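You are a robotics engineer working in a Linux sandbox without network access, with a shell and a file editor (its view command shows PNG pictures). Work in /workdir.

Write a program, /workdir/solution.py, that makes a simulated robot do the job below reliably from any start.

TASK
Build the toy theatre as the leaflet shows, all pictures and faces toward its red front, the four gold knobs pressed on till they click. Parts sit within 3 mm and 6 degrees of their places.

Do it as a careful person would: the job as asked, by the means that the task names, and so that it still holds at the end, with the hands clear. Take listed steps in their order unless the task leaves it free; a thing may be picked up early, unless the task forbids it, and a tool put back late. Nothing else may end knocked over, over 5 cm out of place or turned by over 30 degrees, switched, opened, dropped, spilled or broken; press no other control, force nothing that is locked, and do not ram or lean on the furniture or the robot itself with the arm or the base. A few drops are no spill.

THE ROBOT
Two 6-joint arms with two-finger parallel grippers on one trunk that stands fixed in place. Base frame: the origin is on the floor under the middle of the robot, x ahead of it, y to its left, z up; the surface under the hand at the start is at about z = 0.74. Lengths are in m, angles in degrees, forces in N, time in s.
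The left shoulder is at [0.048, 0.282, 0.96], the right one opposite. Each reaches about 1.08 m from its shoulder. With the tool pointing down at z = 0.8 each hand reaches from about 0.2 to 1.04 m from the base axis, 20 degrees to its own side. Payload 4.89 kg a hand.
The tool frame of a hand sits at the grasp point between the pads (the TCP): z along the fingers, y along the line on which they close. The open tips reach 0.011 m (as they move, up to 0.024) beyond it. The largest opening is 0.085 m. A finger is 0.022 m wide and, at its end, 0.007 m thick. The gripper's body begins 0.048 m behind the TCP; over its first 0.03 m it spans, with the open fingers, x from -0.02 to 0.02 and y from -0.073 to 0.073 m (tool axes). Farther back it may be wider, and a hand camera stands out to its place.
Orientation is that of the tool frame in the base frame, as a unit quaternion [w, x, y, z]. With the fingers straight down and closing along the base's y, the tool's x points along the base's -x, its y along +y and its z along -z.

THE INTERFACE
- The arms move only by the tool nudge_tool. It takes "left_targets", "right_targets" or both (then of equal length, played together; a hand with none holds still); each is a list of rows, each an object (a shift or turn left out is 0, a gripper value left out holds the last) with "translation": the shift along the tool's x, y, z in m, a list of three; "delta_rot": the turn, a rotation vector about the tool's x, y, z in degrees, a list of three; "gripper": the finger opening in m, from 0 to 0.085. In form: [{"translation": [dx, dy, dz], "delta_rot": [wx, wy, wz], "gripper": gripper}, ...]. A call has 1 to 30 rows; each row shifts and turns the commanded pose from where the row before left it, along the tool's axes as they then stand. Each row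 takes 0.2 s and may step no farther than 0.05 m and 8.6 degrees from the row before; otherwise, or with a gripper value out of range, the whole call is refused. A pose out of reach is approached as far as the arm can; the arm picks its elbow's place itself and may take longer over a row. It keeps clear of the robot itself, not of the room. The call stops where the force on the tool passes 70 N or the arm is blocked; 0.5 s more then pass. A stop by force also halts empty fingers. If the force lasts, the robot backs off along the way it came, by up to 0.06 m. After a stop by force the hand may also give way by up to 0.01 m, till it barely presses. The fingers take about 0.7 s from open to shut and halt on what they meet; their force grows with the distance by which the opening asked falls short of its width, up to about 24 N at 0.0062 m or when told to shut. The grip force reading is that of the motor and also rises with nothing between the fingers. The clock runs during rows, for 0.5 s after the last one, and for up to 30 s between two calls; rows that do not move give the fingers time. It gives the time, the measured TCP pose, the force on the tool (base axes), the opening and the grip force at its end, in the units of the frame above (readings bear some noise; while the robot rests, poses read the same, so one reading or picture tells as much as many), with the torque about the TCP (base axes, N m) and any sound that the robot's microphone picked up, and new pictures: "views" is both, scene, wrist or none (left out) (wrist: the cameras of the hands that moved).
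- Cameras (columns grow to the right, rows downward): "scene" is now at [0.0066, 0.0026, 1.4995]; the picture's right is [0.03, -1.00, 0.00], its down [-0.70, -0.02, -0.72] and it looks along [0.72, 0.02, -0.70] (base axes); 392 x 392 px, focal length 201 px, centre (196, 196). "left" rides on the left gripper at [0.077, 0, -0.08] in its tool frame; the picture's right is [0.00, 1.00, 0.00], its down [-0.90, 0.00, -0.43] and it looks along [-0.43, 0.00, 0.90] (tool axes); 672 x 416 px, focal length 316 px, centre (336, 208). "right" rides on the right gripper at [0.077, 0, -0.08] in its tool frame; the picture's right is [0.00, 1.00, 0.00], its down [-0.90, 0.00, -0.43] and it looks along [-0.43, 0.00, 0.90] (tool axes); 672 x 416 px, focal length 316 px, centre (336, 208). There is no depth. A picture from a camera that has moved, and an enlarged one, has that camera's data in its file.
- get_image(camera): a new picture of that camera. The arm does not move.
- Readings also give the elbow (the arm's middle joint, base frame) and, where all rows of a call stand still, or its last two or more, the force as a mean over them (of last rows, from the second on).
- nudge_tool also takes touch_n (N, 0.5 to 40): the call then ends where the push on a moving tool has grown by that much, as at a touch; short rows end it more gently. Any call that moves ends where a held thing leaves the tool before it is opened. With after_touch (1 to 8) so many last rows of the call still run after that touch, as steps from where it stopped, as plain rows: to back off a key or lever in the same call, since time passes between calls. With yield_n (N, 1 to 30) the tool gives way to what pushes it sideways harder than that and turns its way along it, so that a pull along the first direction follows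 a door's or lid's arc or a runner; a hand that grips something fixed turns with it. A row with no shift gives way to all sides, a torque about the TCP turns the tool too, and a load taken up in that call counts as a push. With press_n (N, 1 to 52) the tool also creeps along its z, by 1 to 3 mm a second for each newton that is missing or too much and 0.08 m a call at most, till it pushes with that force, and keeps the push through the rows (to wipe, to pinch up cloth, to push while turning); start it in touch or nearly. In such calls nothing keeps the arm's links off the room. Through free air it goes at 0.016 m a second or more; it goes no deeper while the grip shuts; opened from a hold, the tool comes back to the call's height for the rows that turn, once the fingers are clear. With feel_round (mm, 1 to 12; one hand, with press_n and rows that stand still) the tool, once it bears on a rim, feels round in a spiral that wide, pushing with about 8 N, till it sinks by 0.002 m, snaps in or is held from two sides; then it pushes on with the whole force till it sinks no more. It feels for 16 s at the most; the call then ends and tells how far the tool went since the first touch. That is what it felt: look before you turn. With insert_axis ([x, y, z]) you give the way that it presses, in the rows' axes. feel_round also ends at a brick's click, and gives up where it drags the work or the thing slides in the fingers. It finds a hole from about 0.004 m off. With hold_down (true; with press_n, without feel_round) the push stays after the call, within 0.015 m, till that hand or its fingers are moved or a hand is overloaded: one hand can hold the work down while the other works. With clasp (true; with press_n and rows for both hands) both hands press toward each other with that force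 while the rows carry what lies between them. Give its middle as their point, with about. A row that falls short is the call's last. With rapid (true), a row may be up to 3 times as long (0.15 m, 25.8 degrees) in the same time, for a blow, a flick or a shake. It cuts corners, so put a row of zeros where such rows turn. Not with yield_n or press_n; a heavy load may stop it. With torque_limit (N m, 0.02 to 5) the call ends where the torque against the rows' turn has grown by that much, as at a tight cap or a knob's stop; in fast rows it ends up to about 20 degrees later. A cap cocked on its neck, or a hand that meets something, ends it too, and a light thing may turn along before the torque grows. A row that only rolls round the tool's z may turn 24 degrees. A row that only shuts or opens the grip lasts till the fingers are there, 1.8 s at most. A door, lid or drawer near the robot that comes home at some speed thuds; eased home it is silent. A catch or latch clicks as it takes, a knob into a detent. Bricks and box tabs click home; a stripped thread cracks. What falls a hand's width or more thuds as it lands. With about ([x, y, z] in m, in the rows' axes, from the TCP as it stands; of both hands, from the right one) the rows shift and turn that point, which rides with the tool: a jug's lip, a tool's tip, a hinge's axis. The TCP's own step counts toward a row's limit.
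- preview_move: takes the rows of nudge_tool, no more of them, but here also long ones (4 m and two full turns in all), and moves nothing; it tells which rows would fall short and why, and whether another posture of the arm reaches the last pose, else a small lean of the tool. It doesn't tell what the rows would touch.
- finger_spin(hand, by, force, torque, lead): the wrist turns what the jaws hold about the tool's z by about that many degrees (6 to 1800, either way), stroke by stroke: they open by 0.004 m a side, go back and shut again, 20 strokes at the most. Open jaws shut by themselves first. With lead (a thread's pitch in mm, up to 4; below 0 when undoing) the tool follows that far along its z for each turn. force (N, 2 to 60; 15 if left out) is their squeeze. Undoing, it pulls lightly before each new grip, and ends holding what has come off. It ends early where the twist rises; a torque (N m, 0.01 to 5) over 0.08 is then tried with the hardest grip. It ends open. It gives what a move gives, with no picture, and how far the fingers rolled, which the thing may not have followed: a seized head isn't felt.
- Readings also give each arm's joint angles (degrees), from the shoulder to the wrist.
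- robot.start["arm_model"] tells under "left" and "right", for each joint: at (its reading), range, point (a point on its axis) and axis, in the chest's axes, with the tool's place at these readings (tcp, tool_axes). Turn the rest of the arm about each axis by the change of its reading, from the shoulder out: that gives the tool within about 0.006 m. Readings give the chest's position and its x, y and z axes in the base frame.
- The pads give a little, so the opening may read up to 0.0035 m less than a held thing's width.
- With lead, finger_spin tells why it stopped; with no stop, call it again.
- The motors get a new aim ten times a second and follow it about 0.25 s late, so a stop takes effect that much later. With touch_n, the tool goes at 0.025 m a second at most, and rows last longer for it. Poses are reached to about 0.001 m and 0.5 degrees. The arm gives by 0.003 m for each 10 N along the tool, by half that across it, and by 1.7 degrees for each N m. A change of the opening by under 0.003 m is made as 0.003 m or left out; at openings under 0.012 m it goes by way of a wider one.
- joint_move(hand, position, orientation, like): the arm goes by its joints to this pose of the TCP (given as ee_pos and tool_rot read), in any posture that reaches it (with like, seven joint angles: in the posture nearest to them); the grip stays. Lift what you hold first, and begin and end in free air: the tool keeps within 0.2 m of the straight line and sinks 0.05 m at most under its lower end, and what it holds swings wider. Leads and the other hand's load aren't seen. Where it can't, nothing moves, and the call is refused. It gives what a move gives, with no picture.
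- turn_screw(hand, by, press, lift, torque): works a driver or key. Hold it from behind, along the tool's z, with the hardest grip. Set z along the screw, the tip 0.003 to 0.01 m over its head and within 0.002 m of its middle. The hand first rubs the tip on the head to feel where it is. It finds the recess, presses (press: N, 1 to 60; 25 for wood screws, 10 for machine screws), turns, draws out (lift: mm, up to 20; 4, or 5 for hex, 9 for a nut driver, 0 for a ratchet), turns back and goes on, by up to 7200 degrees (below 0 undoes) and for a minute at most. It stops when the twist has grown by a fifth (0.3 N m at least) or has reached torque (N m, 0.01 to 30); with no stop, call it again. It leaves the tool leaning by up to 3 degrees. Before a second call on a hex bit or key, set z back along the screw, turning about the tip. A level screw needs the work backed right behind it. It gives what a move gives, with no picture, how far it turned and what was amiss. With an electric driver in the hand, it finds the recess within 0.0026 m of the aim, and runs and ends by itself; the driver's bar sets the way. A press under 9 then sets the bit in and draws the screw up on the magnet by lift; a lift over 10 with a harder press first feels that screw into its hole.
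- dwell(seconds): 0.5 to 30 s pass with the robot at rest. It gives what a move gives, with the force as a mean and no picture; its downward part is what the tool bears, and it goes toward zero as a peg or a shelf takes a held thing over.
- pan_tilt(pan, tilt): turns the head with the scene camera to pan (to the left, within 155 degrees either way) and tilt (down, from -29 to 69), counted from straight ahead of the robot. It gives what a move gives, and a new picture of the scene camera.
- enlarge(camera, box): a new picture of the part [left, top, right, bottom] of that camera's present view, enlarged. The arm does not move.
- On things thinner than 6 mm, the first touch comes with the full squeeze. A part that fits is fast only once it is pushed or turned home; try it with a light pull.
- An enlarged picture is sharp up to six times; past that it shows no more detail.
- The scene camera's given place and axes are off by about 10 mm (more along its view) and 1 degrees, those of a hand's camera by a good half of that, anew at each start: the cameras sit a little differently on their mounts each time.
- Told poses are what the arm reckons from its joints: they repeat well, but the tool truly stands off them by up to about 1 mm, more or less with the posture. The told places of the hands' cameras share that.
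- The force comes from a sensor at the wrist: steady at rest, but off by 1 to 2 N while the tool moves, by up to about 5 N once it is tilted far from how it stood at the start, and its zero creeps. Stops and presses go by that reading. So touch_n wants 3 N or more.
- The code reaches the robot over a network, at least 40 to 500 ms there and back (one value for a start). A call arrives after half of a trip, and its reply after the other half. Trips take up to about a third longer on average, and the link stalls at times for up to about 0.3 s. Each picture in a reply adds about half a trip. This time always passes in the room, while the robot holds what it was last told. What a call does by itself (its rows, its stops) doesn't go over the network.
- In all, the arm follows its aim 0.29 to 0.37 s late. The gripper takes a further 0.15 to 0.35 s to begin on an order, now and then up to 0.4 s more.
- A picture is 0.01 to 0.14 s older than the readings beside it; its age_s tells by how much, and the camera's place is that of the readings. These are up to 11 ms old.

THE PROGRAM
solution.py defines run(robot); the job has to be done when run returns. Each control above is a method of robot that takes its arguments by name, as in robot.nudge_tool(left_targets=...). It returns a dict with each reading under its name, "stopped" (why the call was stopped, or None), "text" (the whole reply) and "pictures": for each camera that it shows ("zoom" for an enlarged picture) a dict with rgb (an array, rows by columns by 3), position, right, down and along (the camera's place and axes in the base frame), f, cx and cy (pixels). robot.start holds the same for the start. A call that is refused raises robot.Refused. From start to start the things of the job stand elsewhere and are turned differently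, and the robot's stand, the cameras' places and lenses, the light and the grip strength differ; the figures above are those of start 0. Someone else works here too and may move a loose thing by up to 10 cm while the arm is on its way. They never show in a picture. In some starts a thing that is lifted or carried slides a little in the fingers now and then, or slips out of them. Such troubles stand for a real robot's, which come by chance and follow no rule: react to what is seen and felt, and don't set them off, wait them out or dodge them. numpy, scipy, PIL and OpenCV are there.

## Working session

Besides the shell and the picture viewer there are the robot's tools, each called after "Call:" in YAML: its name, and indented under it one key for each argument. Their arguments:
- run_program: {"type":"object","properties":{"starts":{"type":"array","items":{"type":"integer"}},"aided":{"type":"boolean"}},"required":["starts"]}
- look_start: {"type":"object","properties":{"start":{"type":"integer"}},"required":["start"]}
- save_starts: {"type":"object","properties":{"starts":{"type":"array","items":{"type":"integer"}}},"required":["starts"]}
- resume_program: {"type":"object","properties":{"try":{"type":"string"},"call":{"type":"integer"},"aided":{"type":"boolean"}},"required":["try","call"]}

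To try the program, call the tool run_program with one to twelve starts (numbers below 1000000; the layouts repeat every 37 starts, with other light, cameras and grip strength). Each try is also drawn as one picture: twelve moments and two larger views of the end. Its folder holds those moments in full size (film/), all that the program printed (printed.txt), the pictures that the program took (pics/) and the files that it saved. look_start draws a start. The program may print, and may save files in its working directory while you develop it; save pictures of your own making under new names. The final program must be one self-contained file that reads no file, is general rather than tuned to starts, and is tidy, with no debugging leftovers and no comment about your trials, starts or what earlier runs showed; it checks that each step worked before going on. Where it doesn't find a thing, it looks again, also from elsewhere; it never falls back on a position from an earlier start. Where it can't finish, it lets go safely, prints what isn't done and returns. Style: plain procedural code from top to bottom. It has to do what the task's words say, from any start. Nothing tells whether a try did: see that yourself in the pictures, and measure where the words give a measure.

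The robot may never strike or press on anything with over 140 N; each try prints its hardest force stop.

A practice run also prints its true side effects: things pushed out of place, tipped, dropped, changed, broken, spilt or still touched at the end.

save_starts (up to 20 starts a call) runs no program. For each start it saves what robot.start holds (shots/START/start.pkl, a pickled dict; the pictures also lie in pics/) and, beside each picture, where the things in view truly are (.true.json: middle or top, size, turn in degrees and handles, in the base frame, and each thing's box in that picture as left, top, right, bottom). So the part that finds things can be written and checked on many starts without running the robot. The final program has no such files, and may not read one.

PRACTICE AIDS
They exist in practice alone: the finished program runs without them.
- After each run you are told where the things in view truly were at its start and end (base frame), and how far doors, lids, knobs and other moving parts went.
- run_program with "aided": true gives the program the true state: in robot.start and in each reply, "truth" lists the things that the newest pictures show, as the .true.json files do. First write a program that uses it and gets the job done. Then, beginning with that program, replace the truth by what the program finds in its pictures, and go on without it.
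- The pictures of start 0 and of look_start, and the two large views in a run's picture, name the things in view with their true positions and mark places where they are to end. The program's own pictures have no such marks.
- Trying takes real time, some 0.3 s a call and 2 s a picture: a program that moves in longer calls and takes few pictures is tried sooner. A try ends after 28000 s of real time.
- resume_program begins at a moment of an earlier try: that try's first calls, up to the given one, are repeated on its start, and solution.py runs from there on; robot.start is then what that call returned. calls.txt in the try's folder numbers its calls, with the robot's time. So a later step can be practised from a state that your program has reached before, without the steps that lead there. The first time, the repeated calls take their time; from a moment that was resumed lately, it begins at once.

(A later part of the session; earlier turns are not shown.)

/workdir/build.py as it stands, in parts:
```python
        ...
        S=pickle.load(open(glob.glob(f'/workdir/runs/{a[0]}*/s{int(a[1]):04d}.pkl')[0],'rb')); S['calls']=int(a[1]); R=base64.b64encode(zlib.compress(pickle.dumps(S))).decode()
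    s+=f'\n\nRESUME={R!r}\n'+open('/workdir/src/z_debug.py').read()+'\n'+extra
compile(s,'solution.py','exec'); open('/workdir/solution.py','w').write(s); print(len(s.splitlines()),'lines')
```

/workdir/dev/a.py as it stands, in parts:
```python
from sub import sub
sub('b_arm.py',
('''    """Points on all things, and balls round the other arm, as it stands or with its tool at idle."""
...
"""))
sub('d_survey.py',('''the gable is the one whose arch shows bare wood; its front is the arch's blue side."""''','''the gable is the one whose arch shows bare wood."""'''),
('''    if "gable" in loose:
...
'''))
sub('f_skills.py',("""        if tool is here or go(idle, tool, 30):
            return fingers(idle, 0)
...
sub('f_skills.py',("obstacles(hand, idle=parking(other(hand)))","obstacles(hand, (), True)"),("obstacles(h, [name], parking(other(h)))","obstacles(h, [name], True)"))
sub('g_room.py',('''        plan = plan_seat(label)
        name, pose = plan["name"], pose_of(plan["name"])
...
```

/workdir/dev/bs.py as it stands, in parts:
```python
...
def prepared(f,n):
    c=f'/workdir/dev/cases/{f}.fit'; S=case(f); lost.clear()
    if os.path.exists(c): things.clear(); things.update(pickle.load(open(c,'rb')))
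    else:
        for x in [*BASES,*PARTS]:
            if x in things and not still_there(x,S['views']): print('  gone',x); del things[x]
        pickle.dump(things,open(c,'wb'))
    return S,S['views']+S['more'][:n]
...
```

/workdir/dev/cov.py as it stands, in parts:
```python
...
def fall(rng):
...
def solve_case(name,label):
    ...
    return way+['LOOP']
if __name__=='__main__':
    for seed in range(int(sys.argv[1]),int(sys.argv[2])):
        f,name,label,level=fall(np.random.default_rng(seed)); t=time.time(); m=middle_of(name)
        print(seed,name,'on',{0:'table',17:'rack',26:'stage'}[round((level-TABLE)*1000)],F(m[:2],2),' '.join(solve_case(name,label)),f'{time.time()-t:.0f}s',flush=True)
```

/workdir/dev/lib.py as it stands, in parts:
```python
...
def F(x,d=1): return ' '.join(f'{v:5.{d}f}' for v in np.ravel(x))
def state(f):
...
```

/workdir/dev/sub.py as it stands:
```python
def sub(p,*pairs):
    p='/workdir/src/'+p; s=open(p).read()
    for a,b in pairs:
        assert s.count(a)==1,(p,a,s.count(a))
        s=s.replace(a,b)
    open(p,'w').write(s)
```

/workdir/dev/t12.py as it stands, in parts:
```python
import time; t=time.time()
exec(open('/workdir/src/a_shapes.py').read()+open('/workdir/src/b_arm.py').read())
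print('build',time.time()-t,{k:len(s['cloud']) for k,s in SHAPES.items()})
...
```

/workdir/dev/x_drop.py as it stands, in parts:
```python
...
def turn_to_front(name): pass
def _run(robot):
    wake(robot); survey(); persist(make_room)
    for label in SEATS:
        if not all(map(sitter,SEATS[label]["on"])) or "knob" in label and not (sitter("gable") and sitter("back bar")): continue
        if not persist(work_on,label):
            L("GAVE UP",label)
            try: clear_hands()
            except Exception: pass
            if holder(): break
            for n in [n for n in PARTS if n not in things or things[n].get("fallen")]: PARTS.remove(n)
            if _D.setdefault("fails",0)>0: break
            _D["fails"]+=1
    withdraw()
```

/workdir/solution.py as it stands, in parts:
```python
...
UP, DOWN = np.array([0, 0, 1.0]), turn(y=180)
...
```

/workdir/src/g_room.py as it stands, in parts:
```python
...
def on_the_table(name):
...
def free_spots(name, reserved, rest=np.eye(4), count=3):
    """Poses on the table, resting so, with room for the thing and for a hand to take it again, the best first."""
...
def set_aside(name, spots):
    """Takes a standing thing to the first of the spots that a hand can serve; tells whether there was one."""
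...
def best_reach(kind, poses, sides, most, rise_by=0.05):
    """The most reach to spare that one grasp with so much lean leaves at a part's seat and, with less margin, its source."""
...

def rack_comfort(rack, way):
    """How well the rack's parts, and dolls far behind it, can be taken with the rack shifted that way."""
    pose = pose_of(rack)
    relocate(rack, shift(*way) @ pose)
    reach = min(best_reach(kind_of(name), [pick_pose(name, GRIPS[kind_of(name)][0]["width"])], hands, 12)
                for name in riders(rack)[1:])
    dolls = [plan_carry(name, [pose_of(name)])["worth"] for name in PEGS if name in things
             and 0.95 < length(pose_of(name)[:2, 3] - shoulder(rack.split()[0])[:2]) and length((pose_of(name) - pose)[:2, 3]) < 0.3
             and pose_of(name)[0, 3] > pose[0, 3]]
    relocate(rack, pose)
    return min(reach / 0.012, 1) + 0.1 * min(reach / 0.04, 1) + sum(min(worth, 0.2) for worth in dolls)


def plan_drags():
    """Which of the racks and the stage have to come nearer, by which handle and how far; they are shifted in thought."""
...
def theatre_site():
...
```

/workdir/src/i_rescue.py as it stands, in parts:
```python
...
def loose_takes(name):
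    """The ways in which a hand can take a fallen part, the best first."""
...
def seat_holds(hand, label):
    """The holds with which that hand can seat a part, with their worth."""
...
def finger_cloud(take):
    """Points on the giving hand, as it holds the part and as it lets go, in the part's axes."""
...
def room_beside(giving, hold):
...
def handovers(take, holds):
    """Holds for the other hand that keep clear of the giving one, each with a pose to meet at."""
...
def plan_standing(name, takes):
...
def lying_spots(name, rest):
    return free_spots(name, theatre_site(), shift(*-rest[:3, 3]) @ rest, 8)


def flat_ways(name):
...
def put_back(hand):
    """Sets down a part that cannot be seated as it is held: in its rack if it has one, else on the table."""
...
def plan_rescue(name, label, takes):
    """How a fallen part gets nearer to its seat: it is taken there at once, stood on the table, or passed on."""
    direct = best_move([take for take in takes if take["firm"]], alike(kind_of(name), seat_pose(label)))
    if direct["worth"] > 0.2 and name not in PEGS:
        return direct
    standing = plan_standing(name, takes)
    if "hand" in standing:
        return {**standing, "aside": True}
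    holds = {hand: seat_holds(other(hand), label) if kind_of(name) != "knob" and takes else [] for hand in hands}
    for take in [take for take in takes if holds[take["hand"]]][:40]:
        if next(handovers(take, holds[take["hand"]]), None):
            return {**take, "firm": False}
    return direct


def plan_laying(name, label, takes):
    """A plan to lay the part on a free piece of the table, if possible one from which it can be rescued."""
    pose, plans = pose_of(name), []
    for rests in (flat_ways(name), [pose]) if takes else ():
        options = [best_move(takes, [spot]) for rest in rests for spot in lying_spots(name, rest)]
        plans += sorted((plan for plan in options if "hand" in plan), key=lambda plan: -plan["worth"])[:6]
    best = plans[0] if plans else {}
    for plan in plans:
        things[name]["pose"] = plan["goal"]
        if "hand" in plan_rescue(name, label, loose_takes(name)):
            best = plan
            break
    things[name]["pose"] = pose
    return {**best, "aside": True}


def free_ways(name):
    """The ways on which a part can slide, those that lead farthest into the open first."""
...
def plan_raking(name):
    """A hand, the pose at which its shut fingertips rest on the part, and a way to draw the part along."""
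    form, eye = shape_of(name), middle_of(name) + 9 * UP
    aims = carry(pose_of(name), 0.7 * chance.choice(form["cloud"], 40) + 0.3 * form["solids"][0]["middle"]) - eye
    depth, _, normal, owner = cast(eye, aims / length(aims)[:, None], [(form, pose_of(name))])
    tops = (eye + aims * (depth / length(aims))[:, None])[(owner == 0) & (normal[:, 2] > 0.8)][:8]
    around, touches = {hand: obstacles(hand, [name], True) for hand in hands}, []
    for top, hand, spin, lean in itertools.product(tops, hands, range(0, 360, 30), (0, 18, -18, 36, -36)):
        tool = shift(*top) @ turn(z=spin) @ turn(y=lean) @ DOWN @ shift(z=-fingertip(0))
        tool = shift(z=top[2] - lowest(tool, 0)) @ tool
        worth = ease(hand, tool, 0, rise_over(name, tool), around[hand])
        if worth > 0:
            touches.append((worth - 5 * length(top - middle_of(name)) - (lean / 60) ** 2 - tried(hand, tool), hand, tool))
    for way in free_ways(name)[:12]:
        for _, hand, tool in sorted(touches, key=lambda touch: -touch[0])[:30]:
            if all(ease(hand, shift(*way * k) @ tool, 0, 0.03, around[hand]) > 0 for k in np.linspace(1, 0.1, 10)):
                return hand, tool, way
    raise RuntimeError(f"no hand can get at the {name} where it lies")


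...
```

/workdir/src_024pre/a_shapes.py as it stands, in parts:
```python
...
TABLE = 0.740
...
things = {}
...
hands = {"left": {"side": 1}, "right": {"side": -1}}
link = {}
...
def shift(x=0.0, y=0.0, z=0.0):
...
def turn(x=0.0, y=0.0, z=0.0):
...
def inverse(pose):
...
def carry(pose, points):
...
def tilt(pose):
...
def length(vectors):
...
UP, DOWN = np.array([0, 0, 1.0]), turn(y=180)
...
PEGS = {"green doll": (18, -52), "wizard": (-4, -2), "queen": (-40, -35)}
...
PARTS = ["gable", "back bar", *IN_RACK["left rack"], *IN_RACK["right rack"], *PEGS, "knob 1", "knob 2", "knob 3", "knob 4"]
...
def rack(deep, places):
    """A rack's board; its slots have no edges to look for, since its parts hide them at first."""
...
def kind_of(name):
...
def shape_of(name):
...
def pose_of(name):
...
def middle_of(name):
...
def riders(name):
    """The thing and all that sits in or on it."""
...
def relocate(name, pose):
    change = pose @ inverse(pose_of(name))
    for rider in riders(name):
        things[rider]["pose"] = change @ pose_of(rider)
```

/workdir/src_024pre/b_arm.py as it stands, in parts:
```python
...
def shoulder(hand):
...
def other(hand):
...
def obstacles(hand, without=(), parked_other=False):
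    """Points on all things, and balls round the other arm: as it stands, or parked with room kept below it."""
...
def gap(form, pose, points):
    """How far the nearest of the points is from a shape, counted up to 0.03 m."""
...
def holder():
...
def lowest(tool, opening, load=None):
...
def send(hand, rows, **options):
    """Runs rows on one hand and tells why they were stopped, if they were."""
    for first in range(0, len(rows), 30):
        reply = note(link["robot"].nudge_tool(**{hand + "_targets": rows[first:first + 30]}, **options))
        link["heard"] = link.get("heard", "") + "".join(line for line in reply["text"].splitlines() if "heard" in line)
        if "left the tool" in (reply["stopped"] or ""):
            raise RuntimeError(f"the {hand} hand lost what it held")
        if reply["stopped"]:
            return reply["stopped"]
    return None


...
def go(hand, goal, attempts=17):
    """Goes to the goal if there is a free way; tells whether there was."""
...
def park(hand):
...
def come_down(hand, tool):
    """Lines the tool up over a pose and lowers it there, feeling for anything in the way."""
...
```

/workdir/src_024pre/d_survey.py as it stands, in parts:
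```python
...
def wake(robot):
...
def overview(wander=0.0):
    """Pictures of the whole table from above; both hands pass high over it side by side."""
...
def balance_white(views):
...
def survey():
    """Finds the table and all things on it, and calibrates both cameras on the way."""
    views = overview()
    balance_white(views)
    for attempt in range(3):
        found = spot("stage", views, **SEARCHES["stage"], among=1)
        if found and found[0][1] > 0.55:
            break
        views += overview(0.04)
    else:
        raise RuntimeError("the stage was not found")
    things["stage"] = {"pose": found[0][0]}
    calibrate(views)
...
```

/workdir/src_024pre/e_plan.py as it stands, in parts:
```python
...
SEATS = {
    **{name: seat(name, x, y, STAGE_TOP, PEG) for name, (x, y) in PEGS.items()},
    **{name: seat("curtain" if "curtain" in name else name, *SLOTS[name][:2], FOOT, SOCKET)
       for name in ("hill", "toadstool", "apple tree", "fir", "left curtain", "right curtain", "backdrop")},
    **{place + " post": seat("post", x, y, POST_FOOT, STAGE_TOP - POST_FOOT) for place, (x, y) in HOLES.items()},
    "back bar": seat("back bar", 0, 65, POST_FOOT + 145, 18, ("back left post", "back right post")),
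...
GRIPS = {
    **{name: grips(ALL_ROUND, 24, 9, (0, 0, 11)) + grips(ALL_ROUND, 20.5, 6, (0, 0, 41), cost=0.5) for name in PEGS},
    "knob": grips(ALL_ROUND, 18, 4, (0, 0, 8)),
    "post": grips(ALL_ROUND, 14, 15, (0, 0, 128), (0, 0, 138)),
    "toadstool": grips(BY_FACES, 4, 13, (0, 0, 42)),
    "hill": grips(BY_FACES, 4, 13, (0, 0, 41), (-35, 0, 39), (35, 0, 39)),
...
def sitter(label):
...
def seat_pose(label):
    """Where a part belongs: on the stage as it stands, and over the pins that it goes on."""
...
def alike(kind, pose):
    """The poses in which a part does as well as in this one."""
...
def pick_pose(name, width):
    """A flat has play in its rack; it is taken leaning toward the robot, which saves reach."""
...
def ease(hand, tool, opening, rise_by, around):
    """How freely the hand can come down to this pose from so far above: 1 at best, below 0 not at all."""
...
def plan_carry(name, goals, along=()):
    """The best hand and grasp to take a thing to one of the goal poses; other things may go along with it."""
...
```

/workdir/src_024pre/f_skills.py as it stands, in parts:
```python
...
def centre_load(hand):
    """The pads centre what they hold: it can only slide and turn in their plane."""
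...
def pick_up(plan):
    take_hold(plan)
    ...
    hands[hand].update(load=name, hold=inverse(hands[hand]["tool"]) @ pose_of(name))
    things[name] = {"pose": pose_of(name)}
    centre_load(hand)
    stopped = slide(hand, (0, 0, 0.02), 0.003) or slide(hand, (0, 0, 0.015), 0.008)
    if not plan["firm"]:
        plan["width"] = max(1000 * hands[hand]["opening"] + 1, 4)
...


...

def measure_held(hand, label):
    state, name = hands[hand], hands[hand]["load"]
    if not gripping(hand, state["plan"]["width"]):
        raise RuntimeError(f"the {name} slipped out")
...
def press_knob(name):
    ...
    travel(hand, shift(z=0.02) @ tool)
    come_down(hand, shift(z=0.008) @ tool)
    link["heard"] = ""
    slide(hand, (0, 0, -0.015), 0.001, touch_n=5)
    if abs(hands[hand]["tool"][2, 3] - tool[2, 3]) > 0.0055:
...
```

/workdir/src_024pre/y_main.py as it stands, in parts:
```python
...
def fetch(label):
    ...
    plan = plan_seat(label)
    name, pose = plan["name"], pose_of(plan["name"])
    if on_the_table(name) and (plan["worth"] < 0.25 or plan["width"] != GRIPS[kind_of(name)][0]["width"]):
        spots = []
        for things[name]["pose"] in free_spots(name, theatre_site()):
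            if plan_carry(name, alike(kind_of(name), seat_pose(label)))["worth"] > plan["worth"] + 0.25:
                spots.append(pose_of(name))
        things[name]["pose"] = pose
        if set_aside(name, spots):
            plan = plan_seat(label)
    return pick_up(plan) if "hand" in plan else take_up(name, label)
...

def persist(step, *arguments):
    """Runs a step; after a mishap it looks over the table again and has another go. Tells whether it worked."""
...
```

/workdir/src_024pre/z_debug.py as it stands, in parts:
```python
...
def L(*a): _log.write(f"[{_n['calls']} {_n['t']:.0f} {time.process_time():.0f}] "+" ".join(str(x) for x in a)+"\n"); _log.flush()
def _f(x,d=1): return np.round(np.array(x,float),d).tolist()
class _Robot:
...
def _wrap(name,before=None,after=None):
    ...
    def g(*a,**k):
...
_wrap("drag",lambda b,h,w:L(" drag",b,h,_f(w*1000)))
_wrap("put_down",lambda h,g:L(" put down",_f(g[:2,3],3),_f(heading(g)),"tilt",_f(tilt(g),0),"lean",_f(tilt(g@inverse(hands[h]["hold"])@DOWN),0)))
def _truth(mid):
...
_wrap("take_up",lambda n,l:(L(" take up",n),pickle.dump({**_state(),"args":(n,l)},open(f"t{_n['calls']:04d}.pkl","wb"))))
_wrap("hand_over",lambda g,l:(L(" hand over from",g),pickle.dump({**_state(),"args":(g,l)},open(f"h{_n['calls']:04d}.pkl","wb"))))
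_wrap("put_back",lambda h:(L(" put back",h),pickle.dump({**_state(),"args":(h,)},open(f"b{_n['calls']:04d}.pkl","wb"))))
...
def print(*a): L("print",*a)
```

```bash
cd /workdir/dev; python3 - <<'E'
exec(open('/workdir/dev/sub.py').read())
sub('i_rescue.py',
('''    for way in free_ways(name)[:12]:
        for _, hand, tool in sorted(touches, key=lambda touch: -touch[0])[:30]:
            if all(ease(hand, shift(*way * k) @ tool, 0, 0.03, around[hand]) > 0 for k in np.linspace(1, 0.1, 10)):
                return hand, tool, way
    raise RuntimeError(f"no hand can get at the {name} where it lies")
''','''    plans = []
    for way in free_ways(name)[:24]:
        for _, hand, tool in sorted(touches, key=lambda touch: -touch[0])[:30]:
            if all(ease(hand, shift(*way * k) @ tool, 0, 0.03, around[hand]) > 0 for k in np.linspace(1, 0.1, 10)):
                plans.append((hand, tool, way))
                break
    if not plans:
        raise RuntimeError(f"no hand can get at the {name} where it lies")
    return next((plan for plan in plans if imagine(name, shift(*plan[2]) @ pose_of(name), loose_takes)), plans[0])
'''),
('''    pose, plans = pose_of(name), []
    for rests in (flat_ways(name), [pose]) if takes else ():
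''','''    plans = []
    for rests in (flat_ways(name), [pose_of(name)]) if takes else ():
'''),
('''    best = plans[0] if plans else {}
    for plan in plans:
        things[name]["pose"] = plan["goal"]
        if "hand" in plan_rescue(name, label, loose_takes(name)):
            best = plan
            break
    things[name]["pose"] = pose
    return {**best, "aside": True}
''','''    good = (plan for plan in plans
            if "hand" in imagine(name, plan["goal"], lambda name: plan_rescue(name, label, loose_takes(name))))
    return {**next(good, plans[0]), "aside": True} if plans else {}
'''))
sub('a_shapes.py',
('''        things[rider]["pose"] = change @ pose_of(rider)
''','''        things[rider]["pose"] = change @ pose_of(rider)


def imagine(name, pose, question):
    """The answer to a question about a thing, if it were at that pose."""
    real = pose_of(name)
    relocate(name, pose)
    try:
        return question(name)
    finally:
        relocate(name, real)
'''))
sub('g_room.py',
('''def rack_comfort(rack, way):
    """How well the rack's parts, and dolls far behind it, can be taken with the rack shifted that way."""
    pose = pose_of(rack)
    relocate(rack, shift(*way) @ pose)
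    reach = min(best_reach(kind_of(name), [pick_pose(name, GRIPS[kind_of(name)][0]["width"])], hands, 12)
                for name in riders(rack)[1:])
    dolls = [plan_carry(name, [pose_of(name)])["worth"] for name in PEGS if name in things
             and 0.95 < length(pose_of(name)[:2, 3] - shoulder(rack.split()[0])[:2]) and length((pose_of(name) - pose)[:2, 3]) < 0.3
             and pose_of(name)[0, 3] > pose[0, 3]]
    relocate(rack, pose)
    return min(reach / 0.012, 1) + 0.1 * min(reach / 0.04, 1) + sum(min(worth, 0.2) for worth in dolls)
''','''def rack_comfort(rack, way):
    """How well the rack's parts, and dolls far behind it, can be taken with the rack shifted that way."""
    here, near = pose_of(rack)[:2, 3], shoulder(rack.split()[0])[:2]
    dolls = [name for name in PEGS if name in things and pose_of(name)[0, 3] > here[0]
             and length(pose_of(name)[:2, 3] - near) > 0.95 and length(pose_of(name)[:2, 3] - here) < 0.3]

    def comfort(rack):
        reach = min(best_reach(kind_of(name), [pick_pose(name, GRIPS[kind_of(name)][0]["width"])], hands, 12)
                    for name in riders(rack)[1:])
        return (min(reach / 0.012, 1) + 0.1 * min(reach / 0.04, 1)
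                + sum(min(plan_carry(name, [pose_of(name)])["worth"], 0.2) for name in dolls))

    return imagine(rack, shift(*way) @ pose_of(rack), comfort)
'''))
sub('y_main.py',
('''    name, pose = plan["name"], pose_of(plan["name"])
    if on_the_table(name) and (plan["worth"] < 0.25 or plan["width"] != GRIPS[kind_of(name)][0]["width"]):
        spots = []
        for things[name]["pose"] in free_spots(name, theatre_site()):
            if plan_carry(name, alike(kind_of(name), seat_pose(label)))["worth"] > plan["worth"] + 0.25:
                spots.append(pose_of(name))
        things[name]["pose"] = pose
        if set_aside(name, spots):
''','''    name, goals = plan["name"], alike(SEATS[label]["kind"], seat_pose(label))
    if on_the_table(name) and (plan["worth"] < 0.25 or plan["width"] != GRIPS[kind_of(name)][0]["width"]):
        spots = [place for place in free_spots(name, theatre_site())
                 if imagine(name, place, lambda name: plan_carry(name, goals))["worth"] > plan["worth"] + 0.25]
        if set_aside(name, spots):
'''))
s=open('/workdir/src/y_main.py').read()
s=s[:s.index('def persist')]+'''def works(step, *arguments):
    """Runs a step and tells whether it went through without a mishap."""
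    try:
        step(*arguments)
    except Exception as mishap:
        print("Mishap:", mishap)
        return False
    return True


def persist(step, *arguments):
    """Runs a step; after a mishap it looks over the table again and has another go. Tells whether it worked."""
    for attempt in range(7):
        if attempt and not works(clear_hands):
            continue
        if (attempt or any(name not in things for name in PARTS)) and not works(look_again):
            continue
        link["part"] = hands[holder()]["load"] if holder() else None
        if works(step, *arguments):
            return True
    return False


def unfinished():
    return [label for label in SEATS if not (sitter(label) and things[sitter(label)]["done"])]


def build():
    """Works through the leaflet. It goes on past a part that sits but could not be finished, and stops at a gap."""
    persist(make_room)
    passed_over = []
    for _ in range(2 * len(SEATS)):
        label = next((label for label in unfinished() if label not in passed_over), None)
        if label and not persist(work_on, label):
            passed_over.append(label)
            if not sitter(label) or not works(clear_hands):
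                return


def withdraw():
    if holder():
        put_back(holder())
    for hand in hands:
        park(hand)


def run(robot):
    wake(robot)
    if works(survey) or works(survey):
        build()
    not_done = unfinished()
    if not works(withdraw) and works(clear_hands):
        works(withdraw)
    print("Not done: " + ", ".join(not_done) if not_done else "The theatre is built.")
'''
open('/workdir/src/y_main.py','w').write(s)
sub('d_survey.py',('''    views = overview()
    balance_white(views)
''','''    things.clear()
    views = overview()
    balance_white(views)
'''))
sub('f_skills.py',
('''    measure_held(hand, label)
    link["heard"] = ""
''','''    measure_held(hand, label)
'''),
('''    come_down(hand, shift(z=0.008) @ tool)
    link["heard"] = ""
''','''    come_down(hand, shift(z=0.008) @ tool)
'''),
('''    things[name] = {"pose": pose_of(name)}
    centre_load(hand)
''','''    things[name], link["heard"] = {"pose": pose_of(name)}, ""
    centre_load(hand)
'''))
sub('b_arm.py',('''link["heard"] = link.get("heard", "") + "".join(''','''link["heard"] += "".join('''))
sub('z_debug.py',('''_wrap("hand_over",''','''_wrap("rake",lambda n:L(" rake",n))
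_wrap("plan_raking",None,lambda r,c,n:L("  rake plan",r[0],_f(r[1][:3,3],3),"lean",_f(tilt(r[1]@DOWN),0),"way",_f(r[2]*1000,0)))
_wrap("hand_over",'''))
E
(timeout 560 python3 - <<'E' > /tmp/c1.txt 2>&1 &
src=open('/workdir/dev/cov.py').read(); exec(src[:src.rindex("if __name__")])
for seed in (4,29,81,21,35,38,39):
    f,name,label,level=fall(np.random.default_rng(seed)); t=time.time(); m=middle_of(name)
    print(seed,name,'on',{0:'table',17:'rack',26:'stage'}[round((level-TABLE)*1000)],F(m[:2],2),' '.join(solve_case(name,label)),f'{time.time()-t:.0f}s',flush=True)
E
timeout 560 python3 - <<'E' > /tmp/c2.txt 2>&1
src=open('/workdir/dev/cov.py').read(); exec(src[:src.rindex("if __name__")])
for f in ('023_start40/t0188.pkl','023_start43/t1108.pkl','023_start43/t1169.pkl','023_start44/t0392.pkl'):
    S=state(f); name,label=S['args']; t=time.time(); m=middle_of(name)
    print(f,name,F(m[:2],2),' '.join(solve_case(name,label)),F(middle_of(name),2),f'{time.time()-t:.0f}s',flush=True)
S=state('023_start44/b0472.pkl')
def put_down(h,g): print('put down',h,F(g[:3,3],3),tilt(g))
put_back(*S['args'])
E
sleep 100); cat /tmp/c1.txt /tmp/c2.txt
```

```text
4 knob 2 on stage  0.77  0.12 rake10 rake10 stand -0.8 30s
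29 curtain 1 on rack  0.95 -0.24 rake10 rake6 rake3 NONE(0 takes) 13s
81 curtain 2 on rack  0.85 -0.33 rake10 rake6 pass 0.5 shallow 13s
21 backdrop on rack  0.85  0.26 rake10 rake3 rake3 rake3 LOOP 61s
35 knob 1 on table  0.66  0.31 rake10 stand -0.5 15s
38 green doll on table  0.67 -0.28 rake10 pass 1.0 17s
023_start40/t0188.pkl wizard  0.81 -0.25 rake10 stand 0.7  0.71 -0.27  0.76 14s
023_start43/t1108.pkl knob 2  0.34  0.15 lay stand -0.5  0.64 -0.20  0.75 16s
023_start43/t1169.pkl knob 2  0.33  0.24 lay stand -0.5  0.64 -0.20  0.75 16s
023_start44/t0392.pkl queen  0.81 -0.12 pass 1.0  0.81 -0.12  0.78 9s
Traceback (most recent call last):
  File "<stdin>", line 7, in <module>
  File "/workdir/src/i_rescue.py", line 219, in put_back
    raise RuntimeError(f"no place to put the {name} down")
RuntimeError: no place to put the queen down
```

```bash
cd /workdir/dev; sed -n '/DROPPED queen/,/GAVE UP/p' ../runs/023_start44/log.txt | cut -c1-170 | head -40; python3 - <<'E'
src=open('/workdir/dev/cov.py').read(); exec(src[:src.rindex("if __name__")])
S=state('023_start44/b0472.pkl'); hand=S['args'][0]; name=hands[hand]['load']; hold=hands[hand]['hold']
print(hand,hold,hands[hand]['plan']['hold'],hands[hand]['plan']['width'],hands[hand]['opening'])
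around=obstacles(hand,[name],True)
for rest in [*flat_ways(name), hands[hand]['plan']["start"], DOWN @ hold]:
    sp=lying_spots(name,rest); print(len(sp),[ (F(g[:2,3],2),round((g@inverse(hold))[2,2],2),round(1000*(lowest(g@inverse(hold),.024)-TABLE),1),round(ease(hand,shift(z=.007)@g@inverse(hold),.033,.05,around),2)) for g in sp[:4]])
E
```

```text
[336 654 105]  DROPPED queen [0.778, -0.088, 0.856] 10 13
[336 654 105] !! go practice drop
[336 654 105] print Mishap: practice drop
[342 665 105] -- look again
[370 698 115]   search queen 6v 0.96 [0.81, -0.117, 0.778] up [0.43, 0.88, -0.19]
[392 740 131]   search queen 12v 1.33 [0.811, -0.118, 0.777] up [0.74, 0.66, -0.08]
[392 740 131]   enter queen {'fallen': True} [0.811, -0.118, 0.777] up [1.0, 0.0, -0.09] low 26.0 ('peg doll', [0.4, -0.5, 0.9])
[392 740 131]    missing []
[392 740 131] == queen
[392 740 131]  take up queen
[392 740 137]  plan queen right lean 0 worth 0.97 w 24 loose
[396 768 138]   look 0.88 [-0.1, 0.2, -1.1] [-0.4, -0.0, 0.0]
[400 777 138]   grip 23.6 [0.7, 0.5, 1.3]
[402 781 138]  hand over from right
[405 790 140]    carry low point [250.0]
[410 794 141]   in hand 0.72 [-0.8, 0.4, 1.0] [-0.7, 2.9, 5.7] ('peg doll', [-0.2, -0.4, 0.6])
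[413 797 141]   in hand 0.65 [-0.0, -0.9, 0.4] [-0.5, -0.2, -1.4] ('peg doll', [-0.6, 0.3, 0.8])
[415 802 141]    stop: row 9 (left): the force on the tool changed  [] [0.5306, 0.017, 1.0604] [1.6, -1.3, 1.5]
[415 802 141]    short left 18.0 goal [0.526, 0.008, 1.046, -31.622, 16.041, -24.418] at [0.531, 0.017, 1.06, -31.534, 15.965, -24.719]
[416 804 141] !! hand_over the left hand met something on its way to the queen
[416 804 141] print Mishap: the left hand met something on its way to the queen
[418 806 141] -- look again
[423 816 141]    carry low point [330.0]
[429 822 141]    carry low point [325.0]
[435 826 142]    carry low point [328.0]
[441 830 142]    carry low point [330.0]
[446 837 142]    carry low point [330.0]
[446 837 143]    missing []
[446 837 143] == queen
[446 837 143]  hand over from right
[446 837 145] !! hand_over the hands find no way to pass the queen
[446 837 145] print Mishap: the hands find no way to pass the queen
[448 843 145] -- look again
[455 850 145]    carry low point [325.0]
[461 855 145]    carry low point [328.0]
[467 859 146]    carry low point [330.0]
[472 865 146]    carry low point [330.0]
[472 865 147]    missing []
[472 865 147] == queen
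[472 865 147]  put back right
right [[-0.042  0.027 -0.999  0.013]
 [-0.075 -0.997 -0.024  0.   ]
 [-0.996  0.074  0.043  0.017]
 [ 0.     0.     0.     1.   ]] [[-0.088  0.    -0.996  0.014]
 [ 0.    -1.    -0.     0.   ]
 [-0.996 -0.     0.088  0.016]
 [ 0.     0.     0.     1.   ]] 24.599999999999998 0.0236
8 [(' 0.72 -0.46', np.float64(1.0), np.float64(-250.3), -1.0), (' 0.72 -0.52', np.float64(1.0), np.float64(-250.3), -1.0), (' 0.77 -0.49', np.float64(1.0), np.float64(-250.3), -1.0), (' 0.77 -0.55', np.float64(1.0), np.float64(-250.3), -1.0)]
8 [(' 0.72 -0.46', np.float64(-1.0), np.float64(4.0), -1.0), (' 0.72 -0.52', np.float64(-1.0), np.float64(4.0), -1.0), (' 0.77 -0.49', np.float64(-1.0), np.float64(4.0), -1.0), (' 0.77 -0.55', np.float64(-1.0), np.float64(4.0), -1.0)]
8 [(' 0.72 -0.46', np.float64(-1.0), np.float64(4.2), -1.0), (' 0.72 -0.52', np.float64(-1.0), np.float64(4.2), -1.0), (' 0.77 -0.49', np.float64(-1.0), np.float64(4.2), -1.0), (' 0.77 -0.55', np.float64(-1.0), np.float64(4.2), -1.0)]
8 [(' 0.72 -0.46', np.float64(-1.0), np.float64(5.8), -1.0), (' 0.72 -0.52', np.float64(-1.0), np.float64(5.8), -1.0), (' 0.77 -0.49', np.float64(-1.0), np.float64(5.8), -1.0), (' 0.77 -0.55', np.float64(-1.0), np.float64(5.8), -1.0)]
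```

```bash
cd /workdir/dev; python3 - <<'E'
exec(open('/workdir/dev/sub.py').read())
sub('i_rescue.py',
('''    return free_spots(name, theatre_site(), shift(*-rest[:3, 3]) @ rest, 8)
''','''    """Free poses on the table for a part that rests so, each also end for end."""
    spots = free_spots(name, theatre_site(), shift(*-rest[:3, 3]) @ rest, 8)
    middles = [shift(*carry(place, shape_of(name)["middle"])) for place in spots]
    return spots + [middle @ turn(z=180) @ inverse(middle) @ place for middle, place in zip(middles, spots)]
'''))
E
python3 - <<'E'
src=open('/workdir/dev/cov.py').read(); exec(src[:src.rindex("if __name__")])
S=state('023_start44/b0472.pkl')
def put_down(h,g): print('put down',h,F(g[:3,3],3),tilt(g))
put_back(*S['args'])
S=state('023_start44/h0402.pkl'); giver,label=S['args']; name=hands[giver]['load']
for hold,m in handovers({**hands[giver]["plan"], "hold": hands[giver]["hold"]}, seat_holds(other(giver),label)): print(hold['width'],F(hold['hold'][:3,3]*1000),F(m[:3,3],2),room_beside(finger_cloud({**hands[giver]["plan"], "hold": hands[giver]["hold"]}),hold))
for f in ('023_start43/t1108.pkl',):
    S=state(f); name,label=S['args']; t=time.time(); m=middle_of(name)
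    print(f,name,F(m[:2],2),' '.join(solve_case(name,label)),F(middle_of(name),2),F(pose_of(name)[:3,2],2),f'{time.time()-t:.0f}s',flush=True)
    T=loose_takes(name); p=plan_standing(name,T); print(p['hand'],p['worth'],tilt(pose_of(name)@p['reach']@DOWN),tilt(p['goal']@inverse(p['hold'])@DOWN),F(p['hold'][:3,3]*1000),lowest(p['goal']@inverse(p['hold']),.018)-TABLE)
    for t in T[:10]: print(t['hand'],round(t['worth'],2),round(tilt(pose_of(name)@t['reach']@DOWN)),F(t['hold'][:3,2],2))
E
```

```text
put down right 0.719 -0.232 0.752 90.0
20.5   0.0   0.0  59.3  0.66  0.04  1.01 0.011057131294269992
20.5   0.0   0.0  59.3  0.43 -0.07  1.02 0.011057131294269992
20.5   0.0   0.0  59.3  0.58  0.07  1.07 0.01105713129426988
20.5   0.0   0.0  59.3  0.43 -0.03  1.08 0.01105713129426988
023_start43/t1108.pkl knob 2  0.34  0.15 lay stand -0.5  0.64 -0.20  0.75 -1.00  0.00  0.00 14s
right -0.4510166277821811 36.00000000000002 53.999999999999986  -8.3   0.0  26.4 0.0007496720527057077
left 1.0 0  1.00  0.00 -0.00
right 1.0 0  1.00  0.00 -0.00
left 1.0 0  1.00  0.00 -0.00
right 1.0 0  1.00  0.00 -0.00
right 0.98 12  0.98  0.00  0.21
right 0.98 12  0.98  0.00  0.21
right 0.98 12  0.98  0.00 -0.21
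right 0.98 12  0.98  0.00 -0.21
left 0.98 12  0.98  0.00 -0.21
left 0.98 12  0.98  0.00 -0.21
```

```bash
cd /workdir/dev; python3 - <<'E'
exec(open('/workdir/dev/sub.py').read())
sub('i_rescue.py',
('''    good = (plan for plan in plans
            if "hand" in imagine(name, plan["goal"], lambda name: plan_rescue(name, label, loose_takes(name))))
    return {**next(good, plans[0]), "aside": True} if plans else {}
''','''    worths = []
    for plan in plans:
        worths.append(imagine(name, plan["goal"], lambda name: plan_rescue(name, label, loose_takes(name)))["worth"])
        if worths[-1] > 0.1:
            break
    return {**plans[np.argmax(worths)], "aside": True} if plans else {}
'''),
('''    standing = plan_standing(name, takes)
    if "hand" in standing:
        return {**standing, "aside": True}
''','''    standing = {**plan_standing(name, takes), "aside": True}
    if standing["worth"] > 0:
        return standing
'''),
('''            return {**take, "firm": False}
    return direct
''','''            return {**take, "firm": False}
    return max(direct, standing, key=lambda plan: plan["worth"])
'''))
s=open('/workdir/dev/x_drop.py').read()
s=s[:s.index('def _run')]+'''class _Late(BaseException): pass
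_la=look_for
def look_for(*a):
    if _n["t"]>3600: raise _Late
    return _la(*a)
def build():
  try:
    persist(make_room)
    for label in SEATS:
        if not all(map(sitter,SEATS[label]["on"])) or "knob" in label and not (sitter("gable") and sitter("back bar")): continue
        if not persist(work_on,label):
            L("GAVE UP",label)
            works(clear_hands)
            if holder(): break
            for n in [n for n in PARTS if n not in things or things[n].get("fallen")]: PARTS.remove(n)
            if _D.setdefault("fails",0)>0: break
            _D["fails"]+=1
  except _Late: L("GAVE UP late")
'''
open('/workdir/dev/x_drop.py','w').write(s)
E
(python3 sim.py 0 -1 -2 -3 1 2 > /tmp/c1.txt 2>&1 & python3 sim.py 0 3 4 6 7 8 > /tmp/c2.txt 2>&1; wait); cat /tmp/c1.txt /tmp/c2.txt; cd ..; python3 build.py --extra dev/x_drop.py; python3 -m pyflakes solution.py 2>&1 | head
```

```text
-1 ok x0.49 324c 76s 
-2 ok x0.53 314c 71s 
Traceback (most recent call last):
  File "/workdir/dev/sim.py", line 75, in <module>
    for seed in (range(int(sys.argv[1]),int(sys.argv[2])) if len(sys.argv)==3 else map(int,sys.argv[2:] or sys.argv[1:])): job(seed)
                                                                                                                           ~~~^^^^^^
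  File "/workdir/dev/sim.py", line 63, in job
    make(seed); LOG.clear(); N['calls']=0; t=time.time(); N['label']='room'; ok='ok'
    ~~~~^^^^^^
  File "/workdir/dev/sim.py", line 46, in make
    S=copy.deepcopy(LAY[-seed-1 if seed<0 else 0]); things.clear(); things.update(S['things']); link.update(S['link'],robot=Robot,tried=[],part=None)
                    ~~~^^^^^^^^^^^^^^^^^^^^^^^^^^
KeyError: 2
3 ok x0.28 322c 64s 
4 ok x0.56 356c 79s 
6 ok x0.54 322c 56s 
7 ok x0.53 322c 71s 
8 ok x0.58 339c 86s 
2749 lines
python3.13: No module named pyflakes
```

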